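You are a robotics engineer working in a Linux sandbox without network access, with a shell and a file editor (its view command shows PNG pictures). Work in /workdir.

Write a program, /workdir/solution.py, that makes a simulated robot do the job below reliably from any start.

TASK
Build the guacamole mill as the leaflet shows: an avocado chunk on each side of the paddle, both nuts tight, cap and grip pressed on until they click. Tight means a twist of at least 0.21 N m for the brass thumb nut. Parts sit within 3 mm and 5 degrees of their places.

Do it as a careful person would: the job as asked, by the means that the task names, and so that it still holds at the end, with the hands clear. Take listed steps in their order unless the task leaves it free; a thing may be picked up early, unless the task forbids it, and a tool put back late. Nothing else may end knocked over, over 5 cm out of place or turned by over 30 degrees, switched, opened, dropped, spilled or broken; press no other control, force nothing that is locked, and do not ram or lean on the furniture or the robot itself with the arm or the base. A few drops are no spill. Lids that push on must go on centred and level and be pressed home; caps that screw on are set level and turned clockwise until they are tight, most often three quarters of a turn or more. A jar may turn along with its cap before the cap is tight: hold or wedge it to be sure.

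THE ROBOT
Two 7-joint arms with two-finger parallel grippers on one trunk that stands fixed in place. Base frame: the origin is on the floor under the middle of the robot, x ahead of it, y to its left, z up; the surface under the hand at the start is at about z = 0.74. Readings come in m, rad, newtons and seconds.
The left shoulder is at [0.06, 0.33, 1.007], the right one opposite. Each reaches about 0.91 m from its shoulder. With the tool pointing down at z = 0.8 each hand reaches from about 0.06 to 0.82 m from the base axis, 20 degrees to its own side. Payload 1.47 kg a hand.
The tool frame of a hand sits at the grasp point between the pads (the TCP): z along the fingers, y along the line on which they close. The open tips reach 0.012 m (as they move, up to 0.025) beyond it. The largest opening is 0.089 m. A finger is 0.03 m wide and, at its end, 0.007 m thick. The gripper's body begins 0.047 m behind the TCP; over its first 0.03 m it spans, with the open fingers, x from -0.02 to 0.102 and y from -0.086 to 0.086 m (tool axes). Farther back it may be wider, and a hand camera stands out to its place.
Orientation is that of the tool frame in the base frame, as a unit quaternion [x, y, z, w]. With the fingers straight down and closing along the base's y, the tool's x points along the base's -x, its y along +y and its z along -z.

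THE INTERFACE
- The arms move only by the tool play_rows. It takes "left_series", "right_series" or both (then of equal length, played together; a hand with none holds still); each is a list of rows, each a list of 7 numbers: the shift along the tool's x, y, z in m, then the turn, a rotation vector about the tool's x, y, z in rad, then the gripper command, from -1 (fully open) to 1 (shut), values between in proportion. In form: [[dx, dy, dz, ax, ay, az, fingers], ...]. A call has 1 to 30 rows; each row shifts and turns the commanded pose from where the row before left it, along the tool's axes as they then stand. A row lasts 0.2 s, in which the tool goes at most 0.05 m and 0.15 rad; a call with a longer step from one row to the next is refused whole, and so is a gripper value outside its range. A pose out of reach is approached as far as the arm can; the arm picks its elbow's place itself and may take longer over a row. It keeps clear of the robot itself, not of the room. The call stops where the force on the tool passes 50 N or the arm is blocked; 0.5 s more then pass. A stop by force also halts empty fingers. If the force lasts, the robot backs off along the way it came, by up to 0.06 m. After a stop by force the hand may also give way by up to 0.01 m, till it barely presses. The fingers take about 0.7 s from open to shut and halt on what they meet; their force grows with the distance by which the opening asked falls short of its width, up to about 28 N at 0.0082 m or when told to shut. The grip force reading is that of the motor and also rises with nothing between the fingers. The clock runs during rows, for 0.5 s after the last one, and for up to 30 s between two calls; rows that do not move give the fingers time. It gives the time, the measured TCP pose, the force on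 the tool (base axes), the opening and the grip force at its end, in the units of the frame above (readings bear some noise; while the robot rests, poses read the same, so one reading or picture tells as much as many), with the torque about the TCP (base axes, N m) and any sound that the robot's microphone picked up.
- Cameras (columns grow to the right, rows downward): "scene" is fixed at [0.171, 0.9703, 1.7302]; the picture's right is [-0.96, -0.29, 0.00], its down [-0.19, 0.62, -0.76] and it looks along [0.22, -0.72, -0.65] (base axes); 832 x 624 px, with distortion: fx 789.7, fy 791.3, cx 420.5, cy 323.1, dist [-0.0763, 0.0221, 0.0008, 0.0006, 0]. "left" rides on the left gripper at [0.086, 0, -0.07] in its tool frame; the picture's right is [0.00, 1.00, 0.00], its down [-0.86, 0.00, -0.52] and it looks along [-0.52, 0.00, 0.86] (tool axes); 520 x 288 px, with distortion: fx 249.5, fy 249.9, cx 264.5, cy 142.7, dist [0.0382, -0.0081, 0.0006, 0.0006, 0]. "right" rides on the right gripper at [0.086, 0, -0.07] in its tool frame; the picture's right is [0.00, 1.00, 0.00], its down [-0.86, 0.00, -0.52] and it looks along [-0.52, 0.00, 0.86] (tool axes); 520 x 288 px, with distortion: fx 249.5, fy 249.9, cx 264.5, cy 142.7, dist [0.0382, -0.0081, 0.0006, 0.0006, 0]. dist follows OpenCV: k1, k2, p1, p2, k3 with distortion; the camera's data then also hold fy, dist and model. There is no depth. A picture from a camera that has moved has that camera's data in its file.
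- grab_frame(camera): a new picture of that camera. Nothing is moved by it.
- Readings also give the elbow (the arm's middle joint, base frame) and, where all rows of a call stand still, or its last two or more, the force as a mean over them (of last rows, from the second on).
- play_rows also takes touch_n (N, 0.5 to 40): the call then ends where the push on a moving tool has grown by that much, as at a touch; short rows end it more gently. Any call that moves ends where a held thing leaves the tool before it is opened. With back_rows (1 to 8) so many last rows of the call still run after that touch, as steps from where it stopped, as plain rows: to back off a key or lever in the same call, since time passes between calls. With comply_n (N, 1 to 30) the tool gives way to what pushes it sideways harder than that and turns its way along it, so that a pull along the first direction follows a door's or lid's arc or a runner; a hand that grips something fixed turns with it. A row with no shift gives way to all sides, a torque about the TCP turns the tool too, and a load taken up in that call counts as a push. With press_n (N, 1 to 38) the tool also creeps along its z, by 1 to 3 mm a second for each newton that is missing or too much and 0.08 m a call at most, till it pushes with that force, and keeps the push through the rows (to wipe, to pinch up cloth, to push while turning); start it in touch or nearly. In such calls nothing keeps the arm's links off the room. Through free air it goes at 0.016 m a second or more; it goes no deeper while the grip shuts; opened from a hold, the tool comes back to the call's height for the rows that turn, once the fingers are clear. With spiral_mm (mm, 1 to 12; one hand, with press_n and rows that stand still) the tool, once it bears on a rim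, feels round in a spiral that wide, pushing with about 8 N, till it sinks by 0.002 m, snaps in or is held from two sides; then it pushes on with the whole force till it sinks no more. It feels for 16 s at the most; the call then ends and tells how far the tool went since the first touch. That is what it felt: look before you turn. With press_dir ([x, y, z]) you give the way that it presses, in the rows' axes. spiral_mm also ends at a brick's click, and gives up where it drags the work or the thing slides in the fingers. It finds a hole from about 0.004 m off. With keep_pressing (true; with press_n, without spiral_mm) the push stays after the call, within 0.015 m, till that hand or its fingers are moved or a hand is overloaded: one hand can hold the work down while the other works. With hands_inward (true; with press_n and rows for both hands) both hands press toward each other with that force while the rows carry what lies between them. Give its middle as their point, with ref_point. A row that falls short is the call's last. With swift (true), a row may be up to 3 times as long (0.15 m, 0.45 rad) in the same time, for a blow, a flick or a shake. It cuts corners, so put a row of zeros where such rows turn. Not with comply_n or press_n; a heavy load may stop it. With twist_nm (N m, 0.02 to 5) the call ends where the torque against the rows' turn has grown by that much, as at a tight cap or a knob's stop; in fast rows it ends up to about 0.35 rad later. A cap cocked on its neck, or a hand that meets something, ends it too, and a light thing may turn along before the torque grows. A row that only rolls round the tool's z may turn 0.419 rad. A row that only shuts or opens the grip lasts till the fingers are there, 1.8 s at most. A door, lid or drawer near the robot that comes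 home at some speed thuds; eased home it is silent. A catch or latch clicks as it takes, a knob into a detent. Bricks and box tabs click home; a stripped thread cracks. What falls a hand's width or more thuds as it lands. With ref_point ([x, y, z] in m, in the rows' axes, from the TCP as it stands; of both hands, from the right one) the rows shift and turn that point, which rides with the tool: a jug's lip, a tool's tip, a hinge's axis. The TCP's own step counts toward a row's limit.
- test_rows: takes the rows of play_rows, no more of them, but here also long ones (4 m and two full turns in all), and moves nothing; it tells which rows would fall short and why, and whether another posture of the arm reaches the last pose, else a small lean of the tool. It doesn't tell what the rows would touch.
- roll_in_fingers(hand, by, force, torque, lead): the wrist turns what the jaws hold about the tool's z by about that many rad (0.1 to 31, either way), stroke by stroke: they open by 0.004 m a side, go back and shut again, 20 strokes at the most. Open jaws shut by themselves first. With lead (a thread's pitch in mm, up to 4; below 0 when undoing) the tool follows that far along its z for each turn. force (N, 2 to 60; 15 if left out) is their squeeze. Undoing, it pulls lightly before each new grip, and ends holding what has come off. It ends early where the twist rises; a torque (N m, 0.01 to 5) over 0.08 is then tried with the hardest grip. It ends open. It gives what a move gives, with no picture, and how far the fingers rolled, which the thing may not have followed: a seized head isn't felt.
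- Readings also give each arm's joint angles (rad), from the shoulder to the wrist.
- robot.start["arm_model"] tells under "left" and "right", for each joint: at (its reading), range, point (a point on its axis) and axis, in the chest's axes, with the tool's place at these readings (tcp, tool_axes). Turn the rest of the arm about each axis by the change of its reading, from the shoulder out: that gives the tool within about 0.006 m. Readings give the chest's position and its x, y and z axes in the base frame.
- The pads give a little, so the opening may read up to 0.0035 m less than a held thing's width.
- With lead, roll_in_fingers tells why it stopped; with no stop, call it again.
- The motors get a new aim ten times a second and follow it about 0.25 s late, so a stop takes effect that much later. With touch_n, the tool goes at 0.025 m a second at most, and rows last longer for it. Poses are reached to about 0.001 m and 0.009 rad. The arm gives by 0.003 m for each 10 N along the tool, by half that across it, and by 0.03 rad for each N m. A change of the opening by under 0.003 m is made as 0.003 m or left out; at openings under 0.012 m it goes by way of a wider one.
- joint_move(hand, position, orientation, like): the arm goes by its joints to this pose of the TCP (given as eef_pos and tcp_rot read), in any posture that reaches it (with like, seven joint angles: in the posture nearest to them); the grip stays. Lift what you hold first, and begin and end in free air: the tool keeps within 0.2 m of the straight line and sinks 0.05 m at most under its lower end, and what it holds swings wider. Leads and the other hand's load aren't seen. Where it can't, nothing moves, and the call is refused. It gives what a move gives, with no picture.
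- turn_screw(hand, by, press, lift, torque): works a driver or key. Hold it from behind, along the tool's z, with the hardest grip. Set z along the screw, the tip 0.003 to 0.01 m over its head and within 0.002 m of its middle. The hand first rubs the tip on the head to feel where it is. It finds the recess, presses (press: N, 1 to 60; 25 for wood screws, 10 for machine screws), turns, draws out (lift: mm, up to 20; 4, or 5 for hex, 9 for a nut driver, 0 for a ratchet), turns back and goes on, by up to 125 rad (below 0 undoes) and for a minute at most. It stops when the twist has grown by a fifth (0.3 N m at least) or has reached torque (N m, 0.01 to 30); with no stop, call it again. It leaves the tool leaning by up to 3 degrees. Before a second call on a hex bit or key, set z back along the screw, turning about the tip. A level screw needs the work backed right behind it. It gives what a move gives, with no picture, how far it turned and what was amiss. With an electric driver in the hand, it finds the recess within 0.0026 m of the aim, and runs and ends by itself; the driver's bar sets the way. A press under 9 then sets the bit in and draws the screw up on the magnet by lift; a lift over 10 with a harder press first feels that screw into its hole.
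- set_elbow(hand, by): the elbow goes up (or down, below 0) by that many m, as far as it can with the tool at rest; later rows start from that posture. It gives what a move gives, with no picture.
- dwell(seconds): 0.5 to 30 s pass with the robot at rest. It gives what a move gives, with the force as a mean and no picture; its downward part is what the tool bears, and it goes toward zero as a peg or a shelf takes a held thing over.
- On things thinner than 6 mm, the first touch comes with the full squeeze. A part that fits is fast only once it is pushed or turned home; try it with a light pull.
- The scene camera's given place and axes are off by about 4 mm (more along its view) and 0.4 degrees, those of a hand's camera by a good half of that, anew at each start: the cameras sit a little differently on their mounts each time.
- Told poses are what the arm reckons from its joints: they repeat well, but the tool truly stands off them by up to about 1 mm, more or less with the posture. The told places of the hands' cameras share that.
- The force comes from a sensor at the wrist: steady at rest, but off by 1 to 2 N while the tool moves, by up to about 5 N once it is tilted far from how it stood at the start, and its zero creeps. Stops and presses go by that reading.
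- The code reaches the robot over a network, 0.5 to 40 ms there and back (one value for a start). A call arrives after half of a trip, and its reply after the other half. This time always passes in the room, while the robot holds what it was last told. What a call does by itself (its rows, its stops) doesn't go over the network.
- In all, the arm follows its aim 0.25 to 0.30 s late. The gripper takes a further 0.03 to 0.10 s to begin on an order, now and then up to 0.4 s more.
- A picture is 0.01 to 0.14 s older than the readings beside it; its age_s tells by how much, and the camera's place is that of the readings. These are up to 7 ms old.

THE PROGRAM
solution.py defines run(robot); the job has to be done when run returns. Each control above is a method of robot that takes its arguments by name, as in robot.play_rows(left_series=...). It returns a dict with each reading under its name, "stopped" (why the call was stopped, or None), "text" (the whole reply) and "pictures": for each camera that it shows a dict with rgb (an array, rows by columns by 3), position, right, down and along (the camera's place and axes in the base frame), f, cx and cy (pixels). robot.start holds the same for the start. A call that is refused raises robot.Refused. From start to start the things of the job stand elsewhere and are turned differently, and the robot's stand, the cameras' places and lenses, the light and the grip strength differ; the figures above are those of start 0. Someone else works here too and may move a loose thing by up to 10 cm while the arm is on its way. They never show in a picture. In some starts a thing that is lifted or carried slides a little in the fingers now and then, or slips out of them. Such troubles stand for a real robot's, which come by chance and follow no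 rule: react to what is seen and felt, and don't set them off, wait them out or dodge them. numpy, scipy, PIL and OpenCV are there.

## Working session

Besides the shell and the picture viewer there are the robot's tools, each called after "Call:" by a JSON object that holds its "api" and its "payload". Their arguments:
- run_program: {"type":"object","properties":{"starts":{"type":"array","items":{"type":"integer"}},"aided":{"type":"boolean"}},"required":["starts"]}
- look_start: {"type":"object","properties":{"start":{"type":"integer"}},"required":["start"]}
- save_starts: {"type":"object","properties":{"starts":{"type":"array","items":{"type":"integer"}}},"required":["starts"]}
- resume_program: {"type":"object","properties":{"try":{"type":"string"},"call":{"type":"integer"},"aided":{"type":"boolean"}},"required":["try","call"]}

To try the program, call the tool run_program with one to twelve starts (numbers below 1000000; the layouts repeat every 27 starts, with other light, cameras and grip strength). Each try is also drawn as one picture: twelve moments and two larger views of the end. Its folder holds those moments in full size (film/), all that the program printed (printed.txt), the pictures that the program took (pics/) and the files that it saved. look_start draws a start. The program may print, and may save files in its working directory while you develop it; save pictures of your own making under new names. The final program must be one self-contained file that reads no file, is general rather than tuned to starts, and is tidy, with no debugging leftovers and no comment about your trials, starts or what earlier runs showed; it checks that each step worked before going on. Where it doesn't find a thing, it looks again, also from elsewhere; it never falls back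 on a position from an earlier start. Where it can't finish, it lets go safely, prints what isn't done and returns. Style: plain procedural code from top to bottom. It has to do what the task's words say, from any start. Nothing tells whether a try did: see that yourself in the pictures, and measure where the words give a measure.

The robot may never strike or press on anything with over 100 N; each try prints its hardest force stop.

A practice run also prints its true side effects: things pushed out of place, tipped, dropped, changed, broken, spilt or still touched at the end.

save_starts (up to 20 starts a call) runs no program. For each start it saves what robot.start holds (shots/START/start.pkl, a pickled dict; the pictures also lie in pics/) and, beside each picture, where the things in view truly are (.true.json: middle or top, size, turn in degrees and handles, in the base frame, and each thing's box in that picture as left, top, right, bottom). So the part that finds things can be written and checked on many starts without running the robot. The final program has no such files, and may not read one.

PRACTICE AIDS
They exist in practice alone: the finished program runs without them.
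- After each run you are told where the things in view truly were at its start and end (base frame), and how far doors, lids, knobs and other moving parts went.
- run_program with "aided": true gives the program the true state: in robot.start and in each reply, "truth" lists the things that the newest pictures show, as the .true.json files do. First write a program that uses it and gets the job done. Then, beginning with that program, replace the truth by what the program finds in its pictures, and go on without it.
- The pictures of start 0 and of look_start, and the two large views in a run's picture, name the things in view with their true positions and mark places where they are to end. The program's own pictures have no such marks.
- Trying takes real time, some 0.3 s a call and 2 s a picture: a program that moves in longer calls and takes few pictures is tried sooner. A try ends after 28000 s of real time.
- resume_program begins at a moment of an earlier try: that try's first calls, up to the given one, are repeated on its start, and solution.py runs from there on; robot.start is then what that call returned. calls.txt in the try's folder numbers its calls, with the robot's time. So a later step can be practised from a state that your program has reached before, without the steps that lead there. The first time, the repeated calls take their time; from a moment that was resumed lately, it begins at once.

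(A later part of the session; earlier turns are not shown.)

```bash
cd /workdir/dev; wc -l *.py; cat build.sh; cat 10_head.py 20_camera.py 30_arms.py
```

```text
   100 10_head.py
   123 20_camera.py
   156 30_arms.py
   118 40_parts.py
   291 50_seeing.py
   176 60_routes.py
   105 62_survey.py
   107 64_grips.py
   138 66_seats.py
   554 70_steps.py
   155 75_job.py
     8 addbat.py
    29 bench.py
    48 dbg.py
    15 e1.py
    52 e2.py
    16 e3.py
    18 e4.py
    32 e5.py
    80 fingers.py
    16 geo.py
    40 kin.py
    43 lib0.py
    27 lib1.py
    11 mont.py
    12 moved.py
    42 plantest.py
     2 sub.py
    29 t1.py
    21 t2.py
    21 t3.py
   125 tool.py
    10 z.py
  2720 total
#!/bin/bash
# usage: [CK=runs/x/ckNNN.pkl] build.sh [extra files...]   (no extras = final build)
cd /workdir; cat dev/[1-7][0-9]_*.py "$@" > solution.py
if [ $# -gt 0 ]; then python3 - <<P >> solution.py
import base64,zlib
ck="$CK"
print('\nRESUME =', (base64.b64encode(zlib.compress(open(ck,'rb').read())).decode(), int(ck[-7:-4])) if ck else None)
P
else python3 - <<'P'
import re
s=''.join(l for l in open('solution.py') if not re.match(r'\s*(log|peek)\(',l))
open('solution.py','w').write(re.sub(r'\n{4,}','\n\n\n',s))
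P
fi
python3 -m py_compile solution.py && wc -l solution.py; python3 -m pyflakes solution.py 2>/dev/null
"""Builds the guacamole mill in the leaflet's order, by sight and by touch."""

import collections
import functools

import cv2
import numpy as np
from scipy.spatial import ConvexHull, cKDTree
from scipy.spatial.transform import Rotation

MM = 0.001
X, Y, Z = np.eye(3)
HANDS = ('right', 'left')
SHOULDERS = {'right': (0.06, -0.33), 'left': (0.06, 0.33)}
STATE = {}


class Setback(Exception):
    """A step did not go as planned."""


# ---------------------------------------------------------------- geometry

def unit(v):
    return np.asarray(v, float) / max(np.linalg.norm(v), 1e-12)


def turn(vector):
    """Rotation matrix of a rotation vector."""
    return cv2.Rodrigues(np.array(vector, float))[0]


def turn_of(matrix):
    """Rotation vector of a rotation matrix."""
    return Rotation.from_matrix(matrix[:3, :3]).as_rotvec()


def frame(place=(0, 0, 0), axes=None):
    pose = np.eye(4)
    pose[:3, 3] = place
    if axes is not None:
        pose[:3, :3] = axes
    return pose


def inverse(pose):
    return np.linalg.inv(pose)


def apply(pose, points):
    return np.asarray(points, float) @ pose[:3, :3].T + pose[:3, 3]


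def shifted(pose, by):
    return frame(pose[:3, 3] + by, pose[:3, :3])


def swing(start, end):
    """The smallest rotation that takes one direction to another."""
    start, end = unit(start), unit(end)
    axis = np.cross(start, end)
    if np.linalg.norm(axis) < 1e-9:
        axis = np.cross(start, X if abs(start[0]) < 0.9 else Y)
    return turn(unit(axis) * np.arccos(np.clip(start @ end, -1, 1)))


def lean_of(pose):
    """Angle between a thing's own z and the vertical, in degrees."""
    return np.degrees(np.arccos(np.clip(pose[2, 2], -1, 1)))


def heading_of(pose):
    level = swing(pose[:3, 2], Z) @ pose[:3, :3]
    return np.arctan2(level[1, 0], level[0, 0])


def wrap(angle, period=2 * np.pi):
    return (angle + period / 2) % period - period / 2


def circle(radius, z, x=0.0, y=0.0):
    count = int(np.clip(1300 * radius, 16, 72))
    angle = (np.arange(count) + 0.5) * 2 * np.pi / count
    return np.c_[x + radius * np.cos(angle), y + radius * np.sin(angle), np.full(count, float(z))]


def lathe(*profile, x=0.0, y=0.0):
    """Points on a turned shape, from (radius, height) pairs; all in mm."""
    rings = [np.linspace(a, b, int(np.hypot(*np.subtract(a, b)) / 5) + 2) for a, b in zip(profile, profile[1:])]
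    return np.vstack([circle(radius * MM, z * MM, x * MM, y * MM) for radius, z in np.vstack(rings or profile)])


def slab(width, length, low, high, corner=0.0, y=0.0, spacing=5):
    """Points in a plate with rounded corners and its length along y; all in mm."""
    grid = np.meshgrid(*[np.linspace(a, b, int((b - a) / spacing) + 2) for a, b in
                         ((-width / 2, width / 2), (-length / 2, length / 2), (low, high))])
    points = np.stack(grid, -1).reshape(-1, 3)
    beyond = points - np.clip(points, *np.outer([-1, 1], [width / 2 - corner, length / 2 - corner, np.inf]))
    points -= beyond * np.maximum(0, 1 - corner / (np.linalg.norm(beyond, axis=1)[:, None] + 1e-9))
    return (points + Y * y) * MM

# ---------------------------------------------------------------- the hand cameras

CAMERA_DIP = 0.5435
CAMERA_MOUNT = frame([0.086, 0, -0.07], turn(-Y * CAMERA_DIP) @ turn(Z * np.pi / 2))
FULL_OPENING = 0.089
# Straight stretches of the outline of one fully open finger, in the tool's axes.
FINGER_EDGES = MM * np.array([
    [[15.0, -51.6, 11.54], [15.0, -47.6, 11.54]], [[9.0, -44.4, 11.15], [-11.0, -44.4, 11.09]],
    [[-13.88, -44.4, 7.0], [-13.99, -44.4, -12.0]], [[15.0, -52.3, -1.0], [15.0, -52.3, 8.0]],
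    [[15.0, -53.28, -22.0], [15.0, -53.23, -8.0]]])


def tip_reach(opening):
    """How far the finger tips reach beyond the TCP at an opening."""
    return np.sqrt(0.055 ** 2 - (opening / 2 - 0.009) ** 2) - 0.0305


def make_view(hand, picture, opening, mount):
    """A picture freed of its distortion, with the poses of its tool and its camera."""
    lens = np.array([[picture['f'], 0, picture['cx']], [0, picture['fy'], picture['cy']], [0, 0, 1]])
    maps = cv2.initUndistortRectifyMap(lens, np.array(picture['dist'], float), None, lens,
                                       picture['rgb'].shape[1::-1], cv2.CV_32FC1)
    image = cv2.remap(picture['rgb'].astype(np.float32), *maps, cv2.INTER_CUBIC, borderMode=cv2.BORDER_REPLICATE)
    axes = Rotation.from_matrix(np.array([picture['right'], picture['down'], picture['along']]).T).as_matrix()
    tool = frame(picture['position'], axes) @ inverse(CAMERA_MOUNT)
    return {'image': cv2.GaussianBlur(np.maximum(image, 0), (0, 0), 0.7), 'lens': lens, 'tool': tool,
            'eye': tool @ mount, 'hand': hand, 'opening': opening, 'maps': {}}


def project(view, points):
    local = (np.asarray(points, float) - view['eye'][:3, 3]) @ view['eye'][:3, :3]
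    return local[..., :2] / np.maximum(local[..., 2:], 0.01) * np.diag(view['lens'])[:2] + view['lens'][:2, 2]


def rays(view, pixels):
    flat = (np.asarray(pixels, float) - view['lens'][:2, 2]) / np.diag(view['lens'])[:2]
    return np.concatenate([flat, np.ones_like(flat[..., :1])], -1) @ view['eye'][:3, :3].T


def on_level(view, pixels, z):
    """Where the rays of pixels meet the level plane at height z."""
    way = rays(view, pixels)
    return view['eye'][:3, 3] + way * (z - view['eye'][2, 3]) / np.minimum(way[..., 2:], -1e-6)


def sample(image, pixels):
    pixels = np.asarray(pixels, np.float32)
    return cv2.remap(image, pixels[..., 0], pixels[..., 1], cv2.INTER_LINEAR, borderMode=cv2.BORDER_REPLICATE)


def visible(view, points, margin=1.2 * MM):
    """Which points lie inside the picture and not behind a finger."""
    pixels = project(view, points)
    height, width = view['image'].shape[:2]
    seen = (pixels > 5).all(1) & (pixels < [width - 6, height - 6]).all(1)
    to_tool = inverse(view['tool'])
    eye = apply(to_tool, view['eye'][:3, 3])
    way = apply(to_tool, points) - eye + 1e-9
    for low, high in finger_boxes(view['opening']):
        a, b = (low - margin - eye) / way, (high + margin - eye) / way
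        enter, leave = np.minimum(a, b).max(1), np.maximum(a, b).min(1)
        seen &= (enter > leave) | (enter > 1)
    return seen


def finger_boxes(opening):
    """Both fingers as boxes (low corner, high corner) in the tool's axes."""
    half, tip = opening / 2, tip_reach(opening)
    one = np.array([[[-0.015, half, tip - 0.011], [0.015, half + 0.0075, tip]],
                    [[-0.016, half, tip - 0.045], [0.016, half + 0.0135, tip - 0.011]],
                    [[-0.013, half - 0.001, -0.06], [0.013, half + 0.028, tip - 0.041]]])
    return np.concatenate([one, np.sort(one * [1, -1, 1], axis=1)])


def find_edges(view, pixels, normals, reach, likeness):
    """Along each outward normal: the offset of the edge at which likeness falls, and its strength."""
    steps = np.arange(-reach - 3, reach + 3.01, 0.5)
    line = pixels[:, None] + steps[None, :, None] * normals[:, None]
    colour = sample(view['image'], line)
    slope = np.linalg.norm(colour[:, 3:] - colour[:, :-3], axis=2)
    like = sample(likeness, line)
    fall = np.maximum(like[:, :-7] - like[:, 7:], 0)
    slope, middle = slope[:, 2:-2], steps[:-7] + 1.75
    peak = np.zeros(slope.shape, bool)
    peak[:, 1:-1] = (slope[:, 1:-1] >= slope[:, :-2]) & (slope[:, 1:-1] >= slope[:, 2:])
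    score = peak * fall * np.minimum(slope / 10, 1) * np.exp(-0.5 * (middle / (reach + 1)) ** 2)
    best, row = np.clip(score.argmax(1), 1, slope.shape[1] - 2), np.arange(len(pixels))
    before, at, after = slope[row, best - 1], slope[row, best], slope[row, best + 1]
    fine = np.clip((before - after) / (2 * (before - 2 * at + after) - 1e-6), -0.5, 0.5)
    return middle[best] + 0.5 * fine, score[row, best]


def edge_rows(view, spots, pixels, normals, reach, likeness):
    """For spots on an outline: their place, their edge's offset for a shift along each axis, its offset and strength."""
    slopes = [((project(view, spots + 1e-4 * axis) - pixels) * normals).sum(1) / 1e-4 for axis in np.eye(3)]
    return np.c_[spots, np.transpose(slopes), np.transpose(find_edges(view, pixels, normals, reach, likeness))]


def finger_rows(view, reach):
    """The edge rows of the fully open fingers."""
    ends = apply(view['tool'], np.concatenate([FINGER_EDGES, FINGER_EDGES[:, ::-1] * [1, -1, 1]]))
    spots = np.linspace(ends[:, 0], ends[:, 1], 8).reshape(-1, 3)
    pixels = project(view, spots)
    normals = (project(view, spots + 0.01 * np.tile(ends[:, 1] - ends[:, 0], (8, 1))) - pixels)[:, ::-1] * [1, -1]
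    normals /= np.linalg.norm(normals, axis=1)[:, None]
    return edge_rows(view, spots, pixels, normals, reach, -np.log(view['image'].mean(2) + 10))


def effect_on(rows, centre, axes):
    """How the offsets of edge rows change with a shift along some axes and a turn about them."""
    return np.c_[rows[:, 3:6] @ axes, np.cross(rows[:, :3] - centre, rows[:, 3:6]) @ axes]


def robust_step(change, offsets, weights, spread, so_far, reach):
    """Least squares step that explains the edge offsets, with strays weighed down and a prior."""
    step = np.zeros(len(spread))
    for scale in np.maximum([reach / 2, reach / 4, reach / 8, reach / 8], 0.4):
        weight = weights / (1 + ((offsets - change @ step) / scale) ** 2) ** 1.5 / 0.3 ** 2
        normal = change.T @ (change * weight[:, None]) + np.diag(spread ** -2.0)
        step = np.linalg.solve(normal, change.T @ (weight * offsets) - so_far / spread ** 2)
    return step, offsets - change @ step



# ---------------------------------------------------------------- the arms

def command(name, **arguments):
    """Calls one of the robot's controls and keeps its readings."""
    try:
        reply = getattr(STATE['robot'], name)(**arguments)
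    except STATE['robot'].Refused as refusal:
        raise Setback(f'the robot refused a call: {refusal}') from refusal
    STATE['readings'].update(reply)
    STATE['heard'] += reply.get('heard') or ''
    return reply


def reading(hand, name):
    return np.array(STATE['readings'][f'{hand}_{name}'], float)


def tool_pose(hand):
    return frame(reading(hand, 'eef_pos'), Rotation.from_quat(reading(hand, 'tcp_rot')).as_matrix())


def pointing_down(heading, pitch=0.0):
    """Tool axes with the camera toward a heading; a pitch tips the fingers to the camera's side."""
    return turn(Z * heading) @ np.diag([1.0, -1, -1]) @ turn(Y * pitch)


def arm_frames(hand, angles):
    """For rows of joint angles: the tool's poses, and each joint's point and axis."""
    model = {key: np.array(value, float) for key, value in STATE['robot'].start['arm_model'][hand].items()}
    axes = np.tile(np.eye(3), (len(angles), 1, 1))
    shift = np.tile(np.array(STATE['robot'].start['chest position'], float), (len(angles), 1))
    points, directions = [], []
    for point, axis, change in zip(model['point'], model['axis'], (angles - model['at']).T):
        points.append(axes @ point + shift)
        directions.append(axes @ axis)
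        axes = axes @ Rotation.from_rotvec(np.outer(change, unit(axis))).as_matrix()
        shift = points[-1] - axes @ point
    poses = np.tile(np.eye(4), (len(angles), 1, 1))
    poses[:, :3, :3], poses[:, :3, 3] = axes @ model['tool_axes'].T, axes @ model['tcp'] + shift
    return poses, np.stack(points, 1), np.stack(directions, 1)


def postures(hand, goals, near=None):
    """Joint angles, with the elbow up, for many tool poses, and which of them the arm takes with ease."""
    goals = np.array(goals)
    angles = np.zeros((len(goals), 7)) + ([0, 0, 0, 2, 0, 1.2, 0] if near is None else near)
    if near is None:
        outward = goals[:, :3, 3] - [*SHOULDERS[hand], 0]
        level = goals[:, 2, 2] > -0.1
        angles[level, 4] = 2 * np.sign(np.cross(outward, goals[:, :3, 2])[level, 2]) * (1 if hand == 'right' else -1)
    for count in range(40):
        poses, points, axes = arm_frames(hand, angles)
        twist = Rotation.from_matrix(goals[:, :3, :3] @ poses[:, :3, :3].transpose(0, 2, 1)).as_rotvec()
        miss = np.hstack([goals[:, :3, 3] - poses[:, :3, 3], 0.3 * twist])
        effect = np.concatenate([np.cross(axes, poses[:, None, :3, 3] - points), 0.3 * axes], 2)
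        effect[:, 2] = 0
        if count < 6 and near is None:
            effect[:, 4] = 0
        pull = np.linalg.solve(effect.transpose(0, 2, 1) @ effect + 2e-4 * np.eye(6), miss[..., None])
        step = (effect @ pull)[..., 0]
        angles += step / np.maximum(1, np.abs(step / [0.4, 0.4, 1, 0.4, 0.3, 0.4, 1.5]).max(1))[:, None]
        if count > 6 and np.abs(step).max() < 1e-3:
            break
    if near is None:
        angles[:, 6] = wrap(angles[:, 6])
    low, high = np.array([-2.0, -1.8, -3, 0.12, -2.8, -0.5, -3.25]), np.array([2.0, 1.8, 3, 3.1, 2.8, 2.9, 3.25])
    ease = np.linalg.svd(effect, compute_uv=False)[:, 5]
    good = (np.linalg.norm(miss, axis=1) < MM) & (angles > low).all(1) & (angles < high).all(1)
    return angles, good & (ease > np.where(angles[:, 3] < 0.8, 0.018, 0.028))


def rows_between(start, end, fingers, stride):
    way, spin = end[:3, 3] - start[:3, 3], turn_of(inverse(start) @ end)
    count = int(max(1, np.ceil(np.linalg.norm(way) / stride), np.ceil(np.linalg.norm(spin) / 0.1)))
    return [[*(way / count @ start[:3, :3] @ turn(spin * row / count)).tolist(), *(spin / count).tolist(), fingers]
            for row in range(count)]


def play(hand, rows, **options):
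    """Plays rows; returns why they were stopped, or None."""
    for first in range(0, len(rows), 30):
        stopped = command('play_rows', **{f'{hand}_series': rows[first:first + 30]}, **options)['stopped']
        if stopped:
            return stopped
    return None


def note_aim(hand, goal, stopped):
    """Keeps the commanded pose, from which the next rows count."""
    astray = np.linalg.norm(tool_pose(hand)[:3, 3] - goal[:3, 3]) > 0.01
    STATE['aim'][hand] = tool_pose(hand) if stopped or astray else goal


def move(hand, *goals, stride=0.025, **options):
    """Takes the tool in straight lines through some poses; returns why it was stopped, or None."""
    path = [STATE['aim'][hand], *goals]
    stopped = play(hand, [row for start, end in zip(path, goals)
                          for row in rows_between(start, end, STATE['fingers'][hand], stride)], **options)
    note_aim(hand, goals[-1], stopped)
    return stopped


def go(hand, *goals, **options):
    """A move through free air."""
    stopped = move(hand, *goals, **options)
    if stopped:
        raise Setback(f'the {hand} hand was {stopped}')


def lift(hand, height, stride=0.015):
    go(hand, shifted(STATE['aim'][hand], Z * height), stride=stride)


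def stand_still(hand, rows=2, **options):
    """Plays rows that do not move the tool, for what the options do."""
    reply = command('play_rows', **{f'{hand}_series': [[0, 0, 0, 0, 0, 0, STATE['fingers'][hand]]] * rows}, **options)
    STATE['aim'][hand] = tool_pose(hand) if options else STATE['aim'][hand]
    return reply


def set_opening(hand, opening):
    fingers = float(np.clip(1 - 2 * opening / FULL_OPENING, -1, 1))
    if fingers != STATE['fingers'][hand]:
        STATE['fingers'][hand] = fingers
        stand_still(hand, 1)


def swing_to(hand, goal, angles):
    """Takes the tool to a pose by the arm's joints, or, where that is refused, by rows along the same way."""
    try:
        stopped = command('joint_move', hand=hand, position=goal[:3, 3].tolist(),
                          orientation=Rotation.from_matrix(goal[:3, :3]).as_quat().tolist(),
                          like=np.clip(angles, -2.95, [3.1] * 6 + [2.95]).tolist())['stopped']
        note_aim(hand, goal, stopped)
    except Setback:
        now = reading(hand, 'joint angles')
        path = arm_frames(hand, np.linspace(now, angles, int(np.abs(angles - now).max() / 0.09) + 2))[0]
        stopped = move(hand, *path[1:-1], goal) or STATE['aim'][hand] is not goal and 'short of its goal'
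    if stopped:
        raise Setback(f'the {hand} hand was {stopped}')


def look(hand):
    picture = command('grab_frame', camera=hand)['pictures'][hand]
    return make_view(hand, picture, float(reading(hand, 'width')), STATE['mount'][hand])


def get_ready(robot):
    STATE.update(robot=robot, readings=dict(robot.start), aim={}, fingers={}, mount={}, wood={}, parts=[], battens=[],
                 held=None, grip=None, heard='')
    STATE['least gap'] = 1.5 * MM
    for hand in HANDS:
        STATE['aim'][hand], STATE['fingers'][hand] = tool_pose(hand), -1.0
        STATE['mount'][hand] = calibrate([make_view(hand, robot.start['pictures'][hand], FULL_OPENING, CAMERA_MOUNT)])
```

```bash
cd /workdir/dev; cat 40_parts.py 50_seeing.py
```

```text
# ---------------------------------------------------------------- the parts

TABLE_TOP, BOARD_TOP = 0.74, 0.752
ROD_Y, ROD_TOP = 0.092, 0.199
# Some flat parts lie on two battens each: their length and their places along the part (mm).
BATTENS = {'deck': (120, (-71, 71)), 'bridge': (40, (-50, 50)), 'crank': (36, (-66, 3))}
# The bench round the mill, in the axes of its base: the board's corners, the table's near edge and the wall.
BOARD_LOW, BOARD_HIGH = np.array([-0.225, -0.43]), np.array([0.105, 0.43])
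TABLE_EDGE, WALL = -0.254, -0.575


def corners(points):
    flat = np.ptp(points[:, 2]) == 0
    return points[ConvexHull(points[:, :2] if flat else points).vertices]


def edge(colour, points, inward=False, within=None):
    """An outline to be seen in pictures: a colour ends at a convex piece, or inward at a hole, within a rim."""
    return {'colour': colour, 'points': corners(points), 'inward': inward, 'within': within}


def describe(colour, solids, edges=None, body=None, holes=(), turns=24, flips=False, rests=(), count=1):
    """A kind of part, with its origin under its middle and its z up as it sits in the mill.

    Its main colour shows on some convex solids, less some holes. It looks the same in so many turns about z.
    Rests are the leans in degrees and the levels at which it may be found, besides upright on board or table."""
    body = np.vstack(solids) if body is None else np.vstack(body)
    return {'colour': colour, 'solids': [corners(solid) for solid in solids], 'body': body, 'turns': turns,
            'edges': edges or [edge(colour, solid) for solid in solids], 'holes': holes, 'flips': flips,
            'rests': (*rests, (0, BOARD_TOP), (0, TABLE_TOP)), 'count': count, 'height': body[:, 2].max(),
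            'middle': (np.vstack(solids).min(0) + np.vstack(solids).max(0)) / 2}


def top_face(points):
    return points[points[:, 2] == points[:, 2].max()]


def spacer(colour, length):
    tube = lathe((10, 0), (10, length))
    return describe(colour, [tube], [edge(colour, tube), *[edge('dark', lathe((4.6, z))) for z in (0, length)]],
                    flips=True, rests=LYING, count=2)


LYING, UPTURNED = [(90, BOARD_TOP), (90, TABLE_TOP)], [(180, BOARD_TOP), (180, TABLE_TOP)]
TIPPED, ON_BATTENS = [(11, TABLE_TOP)], [(0, BOARD_TOP + 9 * MM)]
BASE, RODS = slab(150, 230, 0, 22, corner=3, spacing=9), [lathe((4, 22), (4, 199), y=y) for y in (-92, 92)]
LEAFLET = apply(frame(axes=turn(Y * 0.63)), slab(2, 420, 0, 325, spacing=12))
BOWL = lathe((30, 0), (30, 4), (37, 7), (48, 14), (55, 22), (60, 35), (62.5, 56))
DECK, DECK_HOLE = slab(144, 224, 0, 12, corner=12), lathe((55, 0), (55, 12))
HOPPER, HOPPER_RIM = lathe((53.5, 0), (53.5, 18), (61, 18), (61, 21), (55, 21), (64, 66)), lathe((61.5, 66))
SIEVE, SIEVE_HUB = lathe((50, 0), (50, 3), (0.1, 3)), lathe((11, 3), (11, 19))
BLADES = [slab(3, 94, 0.5, 27.5), lathe((11, 16), (11, 28))]
SHAFT = [lathe((5, 28), (5, 106)), lathe((4, 106), (4, 118)), lathe((2.4, 118), (2.4, 128))]
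CHUNK = MM * np.array([[share * np.cos(a) - 14.5, y, share * np.sin(a)] for y in np.linspace(-21, 21, 8)
                       for share in (0, 15, 29 * np.sqrt(1 - ((y - 7) / 50) ** 2)) for a in np.linspace(0, 1.57, 9)])
BRIDGE = slab(30, 220, 0, 14, corner=8, spacing=3)
CRANK, CRANK_PIN = slab(24, 88, 0, 12, corner=8, y=-31, spacing=3), lathe((4, 12), (4, 32), y=-62)
KEYHOLE, PIN_TOP = top_face(slab(6.2, 8.2, 0, 12)), lathe((2, 32), y=-62)
NUT_HEAD, NUT_COLLAR = lathe((14.7, 5), (14.7, 14)), lathe((8, 0), (8, 5))
KINDS = {
    'base': describe('red', [BASE], [edge('red', slab(150, 230, 1.5, 20, 3)), edge('brass', lathe((40, 24.4))),
                                     *[edge('steel', rod) for rod in RODS]], [BASE, *RODS], turns=2),
    'leaflet': describe('paper', [LEAFLET], turns=1),
    'bowl': describe('blue', [BOWL], body=[BOWL, BOWL * [0.95, 0.95, 1]], rests=TIPPED),
    'deck': describe('red', [DECK], [edge('lit red', slab(144, 224, 10.4, 10.4, 12)), edge('lit red', top_face(DECK_HOLE), True),
                                     *[edge('lit red', lathe((4.7, 12), y=y), True) for y in (-92, 92)]],
                     [DECK[np.hypot(DECK[:, 0], DECK[:, 1]) > 55 * MM], DECK_HOLE], [DECK_HOLE],
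                     turns=2, rests=ON_BATTENS),
    'hopper': describe('grey', [lathe((65.5, 66))],
                       [edge('grey', lathe((64, 66))), edge('grey', HOPPER_RIM, True),
                        edge('grey', lathe((51, 3)), within=HOPPER_RIM), edge('grey', lathe((45, 3)), True, HOPPER_RIM)],
                       [HOPPER, lathe((45, 3), (51, 3), (51, 18), (61.5, 66))], [lathe((60, 66))], rests=TIPPED),
    'sieve': describe('grey', [SIEVE], [edge('grey', SIEVE), edge('brass', SIEVE_HUB), edge('dark', lathe((4.6, 19)))],
                      [SIEVE, SIEVE_HUB], rests=TIPPED),
    'paddle': describe('green', BLADES, [*[edge('green', p) for p in BLADES], *[edge('steel', p) for p in SHAFT]],
                       BLADES + SHAFT, turns=2),
    'bridge': describe('red', [BRIDGE], [edge('lit red', slab(30, 220, 12.4, 12.4, 8)), edge('lit red', lathe((5.5, 14)), True),
                                         *[edge('lit red', lathe((4.7, 14), y=y), True) for y in (-92, 92)]],
                       turns=2, rests=ON_BATTENS),
    'crank': describe('black', [CRANK], [edge('black', CRANK), edge('lit black', top_face(CRANK)),
                                         edge('dark', KEYHOLE), edge('light', CRANK_PIN)],
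                      [CRANK, CRANK_PIN], turns=1, rests=ON_BATTENS),
    'long spacer': spacer('black', 75),
    'short spacer': spacer('green', 60),
    'chunk': describe('avocado', [CHUNK], [edge('yellow', CHUNK)], turns=1, count=2),
    'nut': describe('brass', [NUT_HEAD, NUT_COLLAR],
                    [edge('brass', NUT_HEAD), edge('brass', NUT_COLLAR), *[edge('dark', lathe((4.6, z))) for z in (0, 14)]],
                    rests=[*LYING, *UPTURNED, (30, TABLE_TOP), (55, TABLE_TOP)], count=2),
    'grip': describe('green', [lathe((9, 0), (11.7, 6), (13, 20), (13, 29), (8, 35))], rests=LYING),
    'cap': describe('brass', [lathe((9, 0), (9, 14), (6, 18))], rests=LYING),
    # Not parts, but the spots by which paddle and crank are measured where they have to meet.
    'shaft': describe('light', [lathe((4.8, 106))], count=0),
    'keyhole': describe('dark', [KEYHOLE], count=0),
}


def off_board(points):
    """How far some points lie beyond the board's edge; before the mill is found, all count as on the board."""
    if 'bench' not in STATE:
        return np.full(np.shape(points)[:-1], -1.0)
    local = apply(inverse(STATE['bench']), points)[..., :2]
    return np.maximum(BOARD_LOW - local, local - BOARD_HIGH).max(-1)


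def ground(points):
    """Height of the board or the table under some points."""
    return np.where(off_board(points) < 0, BOARD_TOP, TABLE_TOP)


def middle_of(part):
    return apply(part['pose'], KINDS[part['kind']]['middle'])


def body_of(part):
    return apply(part['pose'], KINDS[part['kind']]['body'])



# ---------------------------------------------------------------- seeing the parts

def ramp(value, start, end):
    return np.clip((value - start) / (end - start), 0, 1)


def likeness(view, colour):
    """For each pixel, how much it looks like a colour, judged against the wood as that camera last saw it from above."""
    if not view['maps']:
        logs = np.log(cv2.GaussianBlur(view['image'], (0, 0), 0.6) + 6)
        shades = np.stack([logs.mean(2), logs[..., 0] - logs[..., 1], logs[..., 1] - logs[..., 2]])
        wood = (np.abs(shades[1] - 0.24) < 0.12) & (np.abs(shades[2] - 0.5) < 0.2) & (shades[0] > np.median(shades[0]))
        if wood.mean() > 0.03 and view['eye'][2, 2] < -0.6:
            STATE['wood'][view['hand']] = np.median(shades[:, wood], 1)
        usual = STATE['wood'].get(view['hand'], [np.percentile(shades[0], 80), 0.23, 0.47])
        light, red, yellow = shades - np.float32(usual)[:, None, None]
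        ripe = ramp(yellow + red + 0.7 * light, -0.1, 0.1)
        glare = ramp(view['image'][..., 1], 195, 220) * ramp(light, 0.15, 0.3) * ramp(yellow, -0.44, -0.36)
        view['maps'] = {
            'red': ramp(red - 0.6 * yellow, 0.06, 0.2) * ramp(red, -0.04, 0.05) * ramp(light, -1.9, -1.4),
            'green': ramp(red, -0.03, -0.12) * ramp(yellow - 2 * red, 0.15, 0.35) * (1 - ripe),
            'avocado': ramp(red, 0.04, -0.08) * ramp(yellow, 0.15, 0.4) * ripe,
            'brass': np.maximum(ramp(yellow, 0.17, 0.45) * ramp(red, -0.14, -0.04), glare),
            'blue': ramp(yellow + red, -0.45, -0.85),
            'black': ramp(light + 2 * np.minimum(yellow + red, 0), -0.7, -1.15) * ramp(yellow + red, 0.22, 0.05)
            * ramp(yellow + red, -0.95, -0.7) * ramp(red, -0.36, -0.26),
            'grey': ramp(yellow + red, -0.1, -0.3) * ramp(yellow + red, -0.95, -0.7) * ramp(light, -0.9, -0.5),
            'paper': ramp(yellow + red, -0.1, -0.25) * ramp(light, -1.0, -0.6),
            'steel': ramp(yellow + red + 0.15 * light, 0.0, -0.25),
            'yellow': ramp(yellow, 0.17, 0.5), 'light': ramp(light, -1.0, 0.3), 'dark': ramp(light, -0.7, -2.4)}
        view['maps']['lit red'] = view['maps']['red'] * ramp(light, -1.4, -0.3)
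        view['maps']['lit black'] = view['maps']['black'] * ramp(light, -1.8, -0.7)
    return view['maps'][colour]


def outline(view, points):
    """Spots along the outline of a convex piece, their pixels and outward normals, and the outline itself."""
    pixels = project(view, points)
    ring = cv2.convexHull(pixels.astype(np.float32), returnPoints=False)[:, 0]
    edges = pixels[np.roll(ring, -1)] - pixels[ring]
    lengths = np.linalg.norm(edges, axis=1) + 1e-9
    ends = np.cumsum(lengths)
    marks = np.linspace(0, ends[-1], int(np.clip(ends[-1] / 3, 8, 200)), endpoint=False)
    edge = np.searchsorted(ends, marks, 'right')
    back = ((ends[edge] - marks) / lengths[edge])[:, None]
    spots = points[ring[edge]] * back + points[np.roll(ring, -1)[edge]] * (1 - back)
    normals = edges[edge, ::-1] * [1, -1] / lengths[edge, None]
    return spots, project(view, spots), normals, pixels[ring].astype(np.float32)


def depth_in(ring, pixels):
    """How far some pixels lie inside a convex outline."""
    normals = (np.roll(ring, -1, 0) - ring)[:, ::-1] * [1, -1]
    normals /= np.linalg.norm(normals, axis=1)[:, None] + 1e-9
    return ((ring * normals).sum(1) - pixels @ normals.T).min(1)


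def contours(view, kind, pose):
    """The visible stretches of a part's edges: (colour, spots, pixels, normals away from the colour) for each."""
    edges = KINDS[kind]['edges']
    lines = [outline(view, apply(pose, piece['points'])) for piece in edges]
    found = []
    for piece, (spots, pixels, normals, _) in zip(edges, lines):
        seen = visible(view, spots)
        for ring in view.get('hidden', ()):
            seen &= depth_in(ring, pixels) < -2
        if np.ptp(piece['points'][:, 2]) == 0:
            seen &= unit(view['eye'][:3, 3] - spots[0]) @ pose[:3, 2] * (1 if piece['points'][0, 2] else -1) > 0.3
        if piece['within'] is not None:
            seen &= depth_in(outline(view, apply(pose, piece['within']))[3], pixels) > 2
        for other, line in zip(edges, lines):
            if other is not piece and other['colour'] == piece['colour'] and np.ptp(other['points'][:, 2]) > 0:
                seen &= piece['inward'] | (depth_in(line[3], pixels) < -1)
        if seen.any():
            found.append((piece['colour'], spots[seen], pixels[seen], normals[seen] * (-1 if piece['inward'] else 1)))
    return found


def nudged(pose, centre, axes, change):
    """A pose shifted and turned about a centre, along the given axes."""
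    spin = turn(axes @ change[3:6])
    return frame(centre + spin @ (pose[:3, 3] - centre) + axes @ change[:3], spin @ pose[:3, :3])


def part_rows(view, kind, pose, reach):
    """The edge rows of a part, each with a last entry that is 0 on shiny steel and 1 on plain colours."""
    rows = [np.c_[edge_rows(view, *line, reach, likeness(view, colour)), np.full(len(line[0]), colour != 'steel')]
            for colour, *line in contours(view, kind, pose)]
    rows = np.vstack(rows or [np.zeros((0, 9))])
    rows[:, 7] = ramp(rows[:, 7], 0.05, 0.4)
    return rows


def fit(kind, pose, views, shift, tip, axes=np.eye(3), centre=None, reaches=(8, 4, 2)):
    """Lays a part's outline on the edges in some pictures, with the doubt about its place (mm) and turn (degrees).

    Returns the pose, and the share of its visible outline that lies on edges of its colour."""
    spread = np.r_[np.multiply(shift, MM), np.radians(tip), 0.4] + 1e-6
    centre = apply(pose, KINDS[kind]['middle']) if centre is None else centre
    change, share = np.zeros(7), 0.0
    for reach in reaches:
        now = nudged(pose, centre, axes, change)
        rows = np.vstack([part_rows(view, kind, now, reach) for view in views])
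        offsets, strength, plain = rows[:, 6:].T
        if plain.sum() < 8:
            return now, 0.0
        effect = np.c_[effect_on(rows, centre + axes @ change[:3], axes), np.ones(len(rows))]
        weights = strength * (0.3 + 0.7 * plain) * min(0.25, 30 / len(rows))
        step, misses = robust_step(effect, offsets - change[6], weights, spread, change, reach)
        change += step
        share = np.average(strength * (np.abs(misses) < 1.5), weights=plain)
    return nudged(pose, centre, axes, change), share


def calibrate(views, parts=()):
    """The camera's true mount on the tool, from where the open fingers and some level parts show in its pictures."""
    spread = np.r_[1.1 * MM, 1.1 * MM, 2.5 * MM, [0.0035] * 3, 0.3, np.tile([0.004, 0.004, 0.03, 0.4], len(parts))]
    error = np.zeros(len(spread))
    for reach in (14, 8, 4, 3, 3):
        effects, offsets, weights = [], [], []
        for view in views:
            view['eye'] = view['tool'] @ CAMERA_MOUNT @ frame(error[:3], turn(error[3:6]))
            found = [(finger_rows(view, reach), 6, None)]
            for index, part in enumerate(parts if reach < 5 else ()):
                x, y, spin = error[7 + 4 * index:10 + 4 * index]
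                pose = nudged(part['pose'], middle_of(part), np.eye(3), [x, y, 0, 0, 0, spin])
                found.append((part_rows(view, part['kind'], pose, reach), 10 + 4 * index, middle_of(part)))
            for rows, column, centre in found:
                effect = np.zeros((len(rows), len(error)))
                effect[:, :6], effect[:, column] = -effect_on(rows, view['eye'][:3, 3], view['eye'][:3, :3]), 1
                if centre is not None:
                    effect[:, column - 3:column] = effect_on(rows, centre, np.eye(3))[:, [0, 1, 5]]
                effects.append(effect)
                offsets.append(rows[:, 6] - error[column])
                weights.append((rows[:, 7] > 0.2) / len(views) if centre is None else 0.04 * rows[:, 7] * rows[:, 8])
        error += robust_step(np.vstack(effects), np.hstack(offsets), np.hstack(weights), spread, error, reach)[0]
    return CAMERA_MOUNT @ frame(error[:3], turn(error[3:6]))





def clear_pixels(view):
    """The pixels that look at the table top and not at a finger, the mill or the leaflet."""
    if 'clear' not in view:
        height, width = view['image'].shape[:2]
        mask = np.zeros((height, width), np.uint8)
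        mask[4:-4, 4:-4] = 1
        if 'bench' in STATE:
            spots = on_level(view, np.stack(np.meshgrid(np.arange(width), np.arange(height)), -1), TABLE_TOP)
            local = apply(inverse(STATE['bench']), spots)
            mask &= (local[..., 0] > TABLE_EDGE + 3 * MM) & (local[..., 1] > WALL + 10 * MM)
        for low, high in finger_boxes(view['opening']):
            box = np.stack(np.meshgrid(*np.transpose([low - 1.5 * MM, high + 1.5 * MM])), -1).reshape(-1, 3)
            cv2.fillConvexPoly(mask, cv2.convexHull(project(view, apply(view['tool'], box)).astype(np.int32)), 0)
        for part in STATE['parts']:
            if part['placed']:
                for solid in KINDS[part['kind']]['solids'] if part['kind'] == 'base' else [KINDS[part['kind']]['body']]:
                    cv2.fillConvexPoly(mask, cv2.convexHull(np.int32(project(view, apply(part['pose'], solid)))), 0)
        view['clear'] = mask.astype(np.float32)
    return view['clear']


def silhouette(kind, to_pixels, size):
    """A part's main colour as a mask, and a band beside it."""
    shape = np.zeros(size, np.uint8)
    for value, pieces in ((1, KINDS[kind]['solids']), (0, KINDS[kind]['holes'])):
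        for piece in pieces:
            cv2.fillConvexPoly(shape, cv2.convexHull(np.int32(to_pixels(piece) * 16)), value, shift=4)
    return shape, cv2.dilate(shape, np.ones((13, 13))) - cv2.dilate(shape, np.ones((3, 3)))


def cover(kind, pose, views):
    """How well a part's shape covers a patch of its colour and no more, from 0 to 1."""
    scores, weights = [0.0], [0.1]
    for view in views:
        points = apply(pose, np.vstack(KINDS[kind]['solids']))
        pixels = project(view, points)
        low, high = np.int32(np.maximum([pixels.min(0) - 8, pixels.max(0) + 9], 0))
        window = np.s_[low[1]:high[1], low[0]:high[0]]
        clear, like = clear_pixels(view)[window], likeness(view, KINDS[kind]['colour'])[window]
        if clear.any():
            inside, beside = silhouette(kind, lambda piece: project(view, apply(pose, piece)) - low, clear.shape) * clear
            scores.append((like * inside).sum() / (inside.sum() + 1) - 1.5 * (like * beside).sum() / (beside.sum() + 1))
            weights.append(sample(clear_pixels(view), pixels[None]).mean() ** 2)
    return np.average(scores, weights=weights)


def resting(kind, middle, heading, lean, level):
    """The pose of a part with its middle over a spot and its lowest point on a level."""
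    axes = turn(Z * heading) @ turn(Y * np.radians(lean))
    pose = frame(middle - axes @ KINDS[kind]['middle'], axes)
    return shifted(pose, Z * (level - apply(pose, KINDS[kind]['body'])[:, 2].min()))


def is_tipped(pose):
    return 4 < lean_of(pose) < 80


def can_rest(kind, pose):
    """Whether a part could stay so: on the board, on the table, or tipped over the board's edge."""
    points = apply(pose, KINDS[kind]['body'])
    beyond, height = off_board(points), points[:, 2] - BOARD_TOP
    if height.min() > -4 * MM:
        return off_board(apply(pose, KINDS[kind]['middle'])) < 5 * MM
    return beyond[height < -3 * MM].min() > -5 * MM and (not is_tipped(pose) or np.hypot(beyond, height).min() < 6 * MM)


def mosaic(views, colour, z):
    """A colour's likeness on a level plane, as the mean over some pictures, and the spots of its cells."""
    spots = np.stack(np.meshgrid(np.arange(0.12, 0.92, 0.002), np.arange(-0.76, 0.6, 0.002), [z]), -1)[:, :, 0]
    total, weight = 0, 1e-3
    for view in views:
        pixels = project(view, spots)
        clear = sample(clear_pixels(view), pixels)
        total, weight = total + clear * sample(likeness(view, colour), pixels), weight + clear
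    return np.float32(total / weight), spots


def seeds(kind, views, lean):
    """The spots and headings at which the shape of a kind of part, seen from above, matches its colour."""
    poses = [resting(kind, np.zeros(3), heading, lean, BOARD_TOP - 4 * MM)
             for heading in np.arange(0, np.pi, np.pi / 12 if lean or KINDS[kind]['turns'] < 3 else np.pi)]
    like, spots = mosaic(views, KINDS[kind]['colour'], apply(poses[0], KINDS[kind]['middle'])[2])
    half = int(np.ptp(np.vstack(KINDS[kind]['solids']), axis=0).max() / 0.003) + 8
    matches = []
    for pose in poses:
        inside, beside = silhouette(kind, lambda piece: apply(pose, piece)[:, :2] / 0.002 + half, (2 * half + 1,) * 2)
        kernel = np.float32(inside / inside.sum() - 0.8 * beside / beside.sum())
        matches.append(cv2.filter2D(like, -1, kernel, borderType=cv2.BORDER_CONSTANT))
    best = cv2.GaussianBlur(np.max(matches, 0), (0, 0), 1)
    peaks = np.argwhere((best == cv2.dilate(best, np.ones((13, 13)))) & (best > max(0.15, 0.35 * best.max())))
    return [(spots[row, column], np.argmax([match[row, column] for match in matches]) * np.pi / 12)
            for row, column in sorted(peaks, key=lambda peak: -best[tuple(peak)])[:8]]


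def settle(kind, pose, views, shift=8, reaches=(8, 4, 2)):
    """Fits a part that rests on the bench; returns its pose and how well it shows."""
    axes = turn(Z * np.arctan2(pose[1, 2], pose[0, 2]))
    points = apply(pose, KINDS[kind]['body'])
    if is_tipped(pose):
        pose, share = fit(kind, pose, views, (shift, shift, 0.3), (3, 10, 15), axes, points[points[:, 2].argmin()], reaches)
    else:
        to_level = min([level - points[:, 2].min() for _, level in KINDS[kind]['rests']], key=abs)
        tip = (0.1, 0.5, 15) if lean_of(pose) > 45 else (0.1, 0.1, 10)
        pose, share = fit(kind, shifted(pose, Z * to_level), views, (shift, shift, 0.3), tip, axes, None, reaches)
    return pose, (share + cover(kind, pose, views)) / 2 - 0.04 * (is_tipped(pose) or lean_of(pose) > 100)


def sightings(kind, views):
    """Where a kind of part seems to be in some pictures, as new parts."""
    found = []
    for lying in {lean == 90 for lean, _ in KINDS[kind]['rests']}:
        for spot, angle in seeds(kind, views, 90 * lying):
            for lean, level in [rest for rest in KINDS[kind]['rests'] if (rest[0] == 90) == lying]:
                count = 8 if lean % 180 else 1 if KINDS[kind]['turns'] > 2 else 4
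                poses = [resting(kind, spot, angle + 2 * np.pi * k / count, lean, level) for k in range(count)]
                scores = [cover(kind, pose, views) if can_rest(kind, pose) else 0 for pose in poses]
                for index in np.argsort(scores)[-2:]:
                    if scores[index] > 0.05:
                        pose, score = settle(kind, poses[index], views)
                        if score > 0.4 and can_rest(kind, pose):
                            found.append({'kind': kind, 'pose': pose, 'score': score, 'placed': False})
    return found


def overlap(part, other):
    apart = np.linalg.norm(middle_of(other) - middle_of(part))
    return apart < 0.017 or apart < 0.15 and min(np.linalg.norm(body_of(one) - middle_of(two), axis=1).min()
                                                 for one, two in ((part, other), (other, part))) < 0.008


def sort_out(found, known):
    """Of some sightings, the best set in which none overlaps another or a known part and no kind is too many."""
    found = sorted([part for part in found if not any(overlap(part, other) for other in known)], key=lambda part: -part['score'])
    kinds, clash = [part['kind'] for part in found], functools.cache(lambda a, b: overlap(found[a], found[b]))

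    def greedy(order):
        taken = []
        for index in order:
            room = KINDS[kinds[index]]['count'] - sum(other['kind'] == kinds[index] for other in known)
            if sum(kinds[other] == kinds[index] for other in taken) < room and not any(clash(index, other) for other in taken):
                taken.append(index)
        return taken

    best = greedy(range(len(found)))
    for first in sorted(kinds.index(kind) for kind in set(kinds)):
        best = max(best, greedy([first, *best, *range(len(found))]), key=lambda taken: sum(found[k]['score'] - 0.3 for k in taken))
    return [found[index] for index in best]
```

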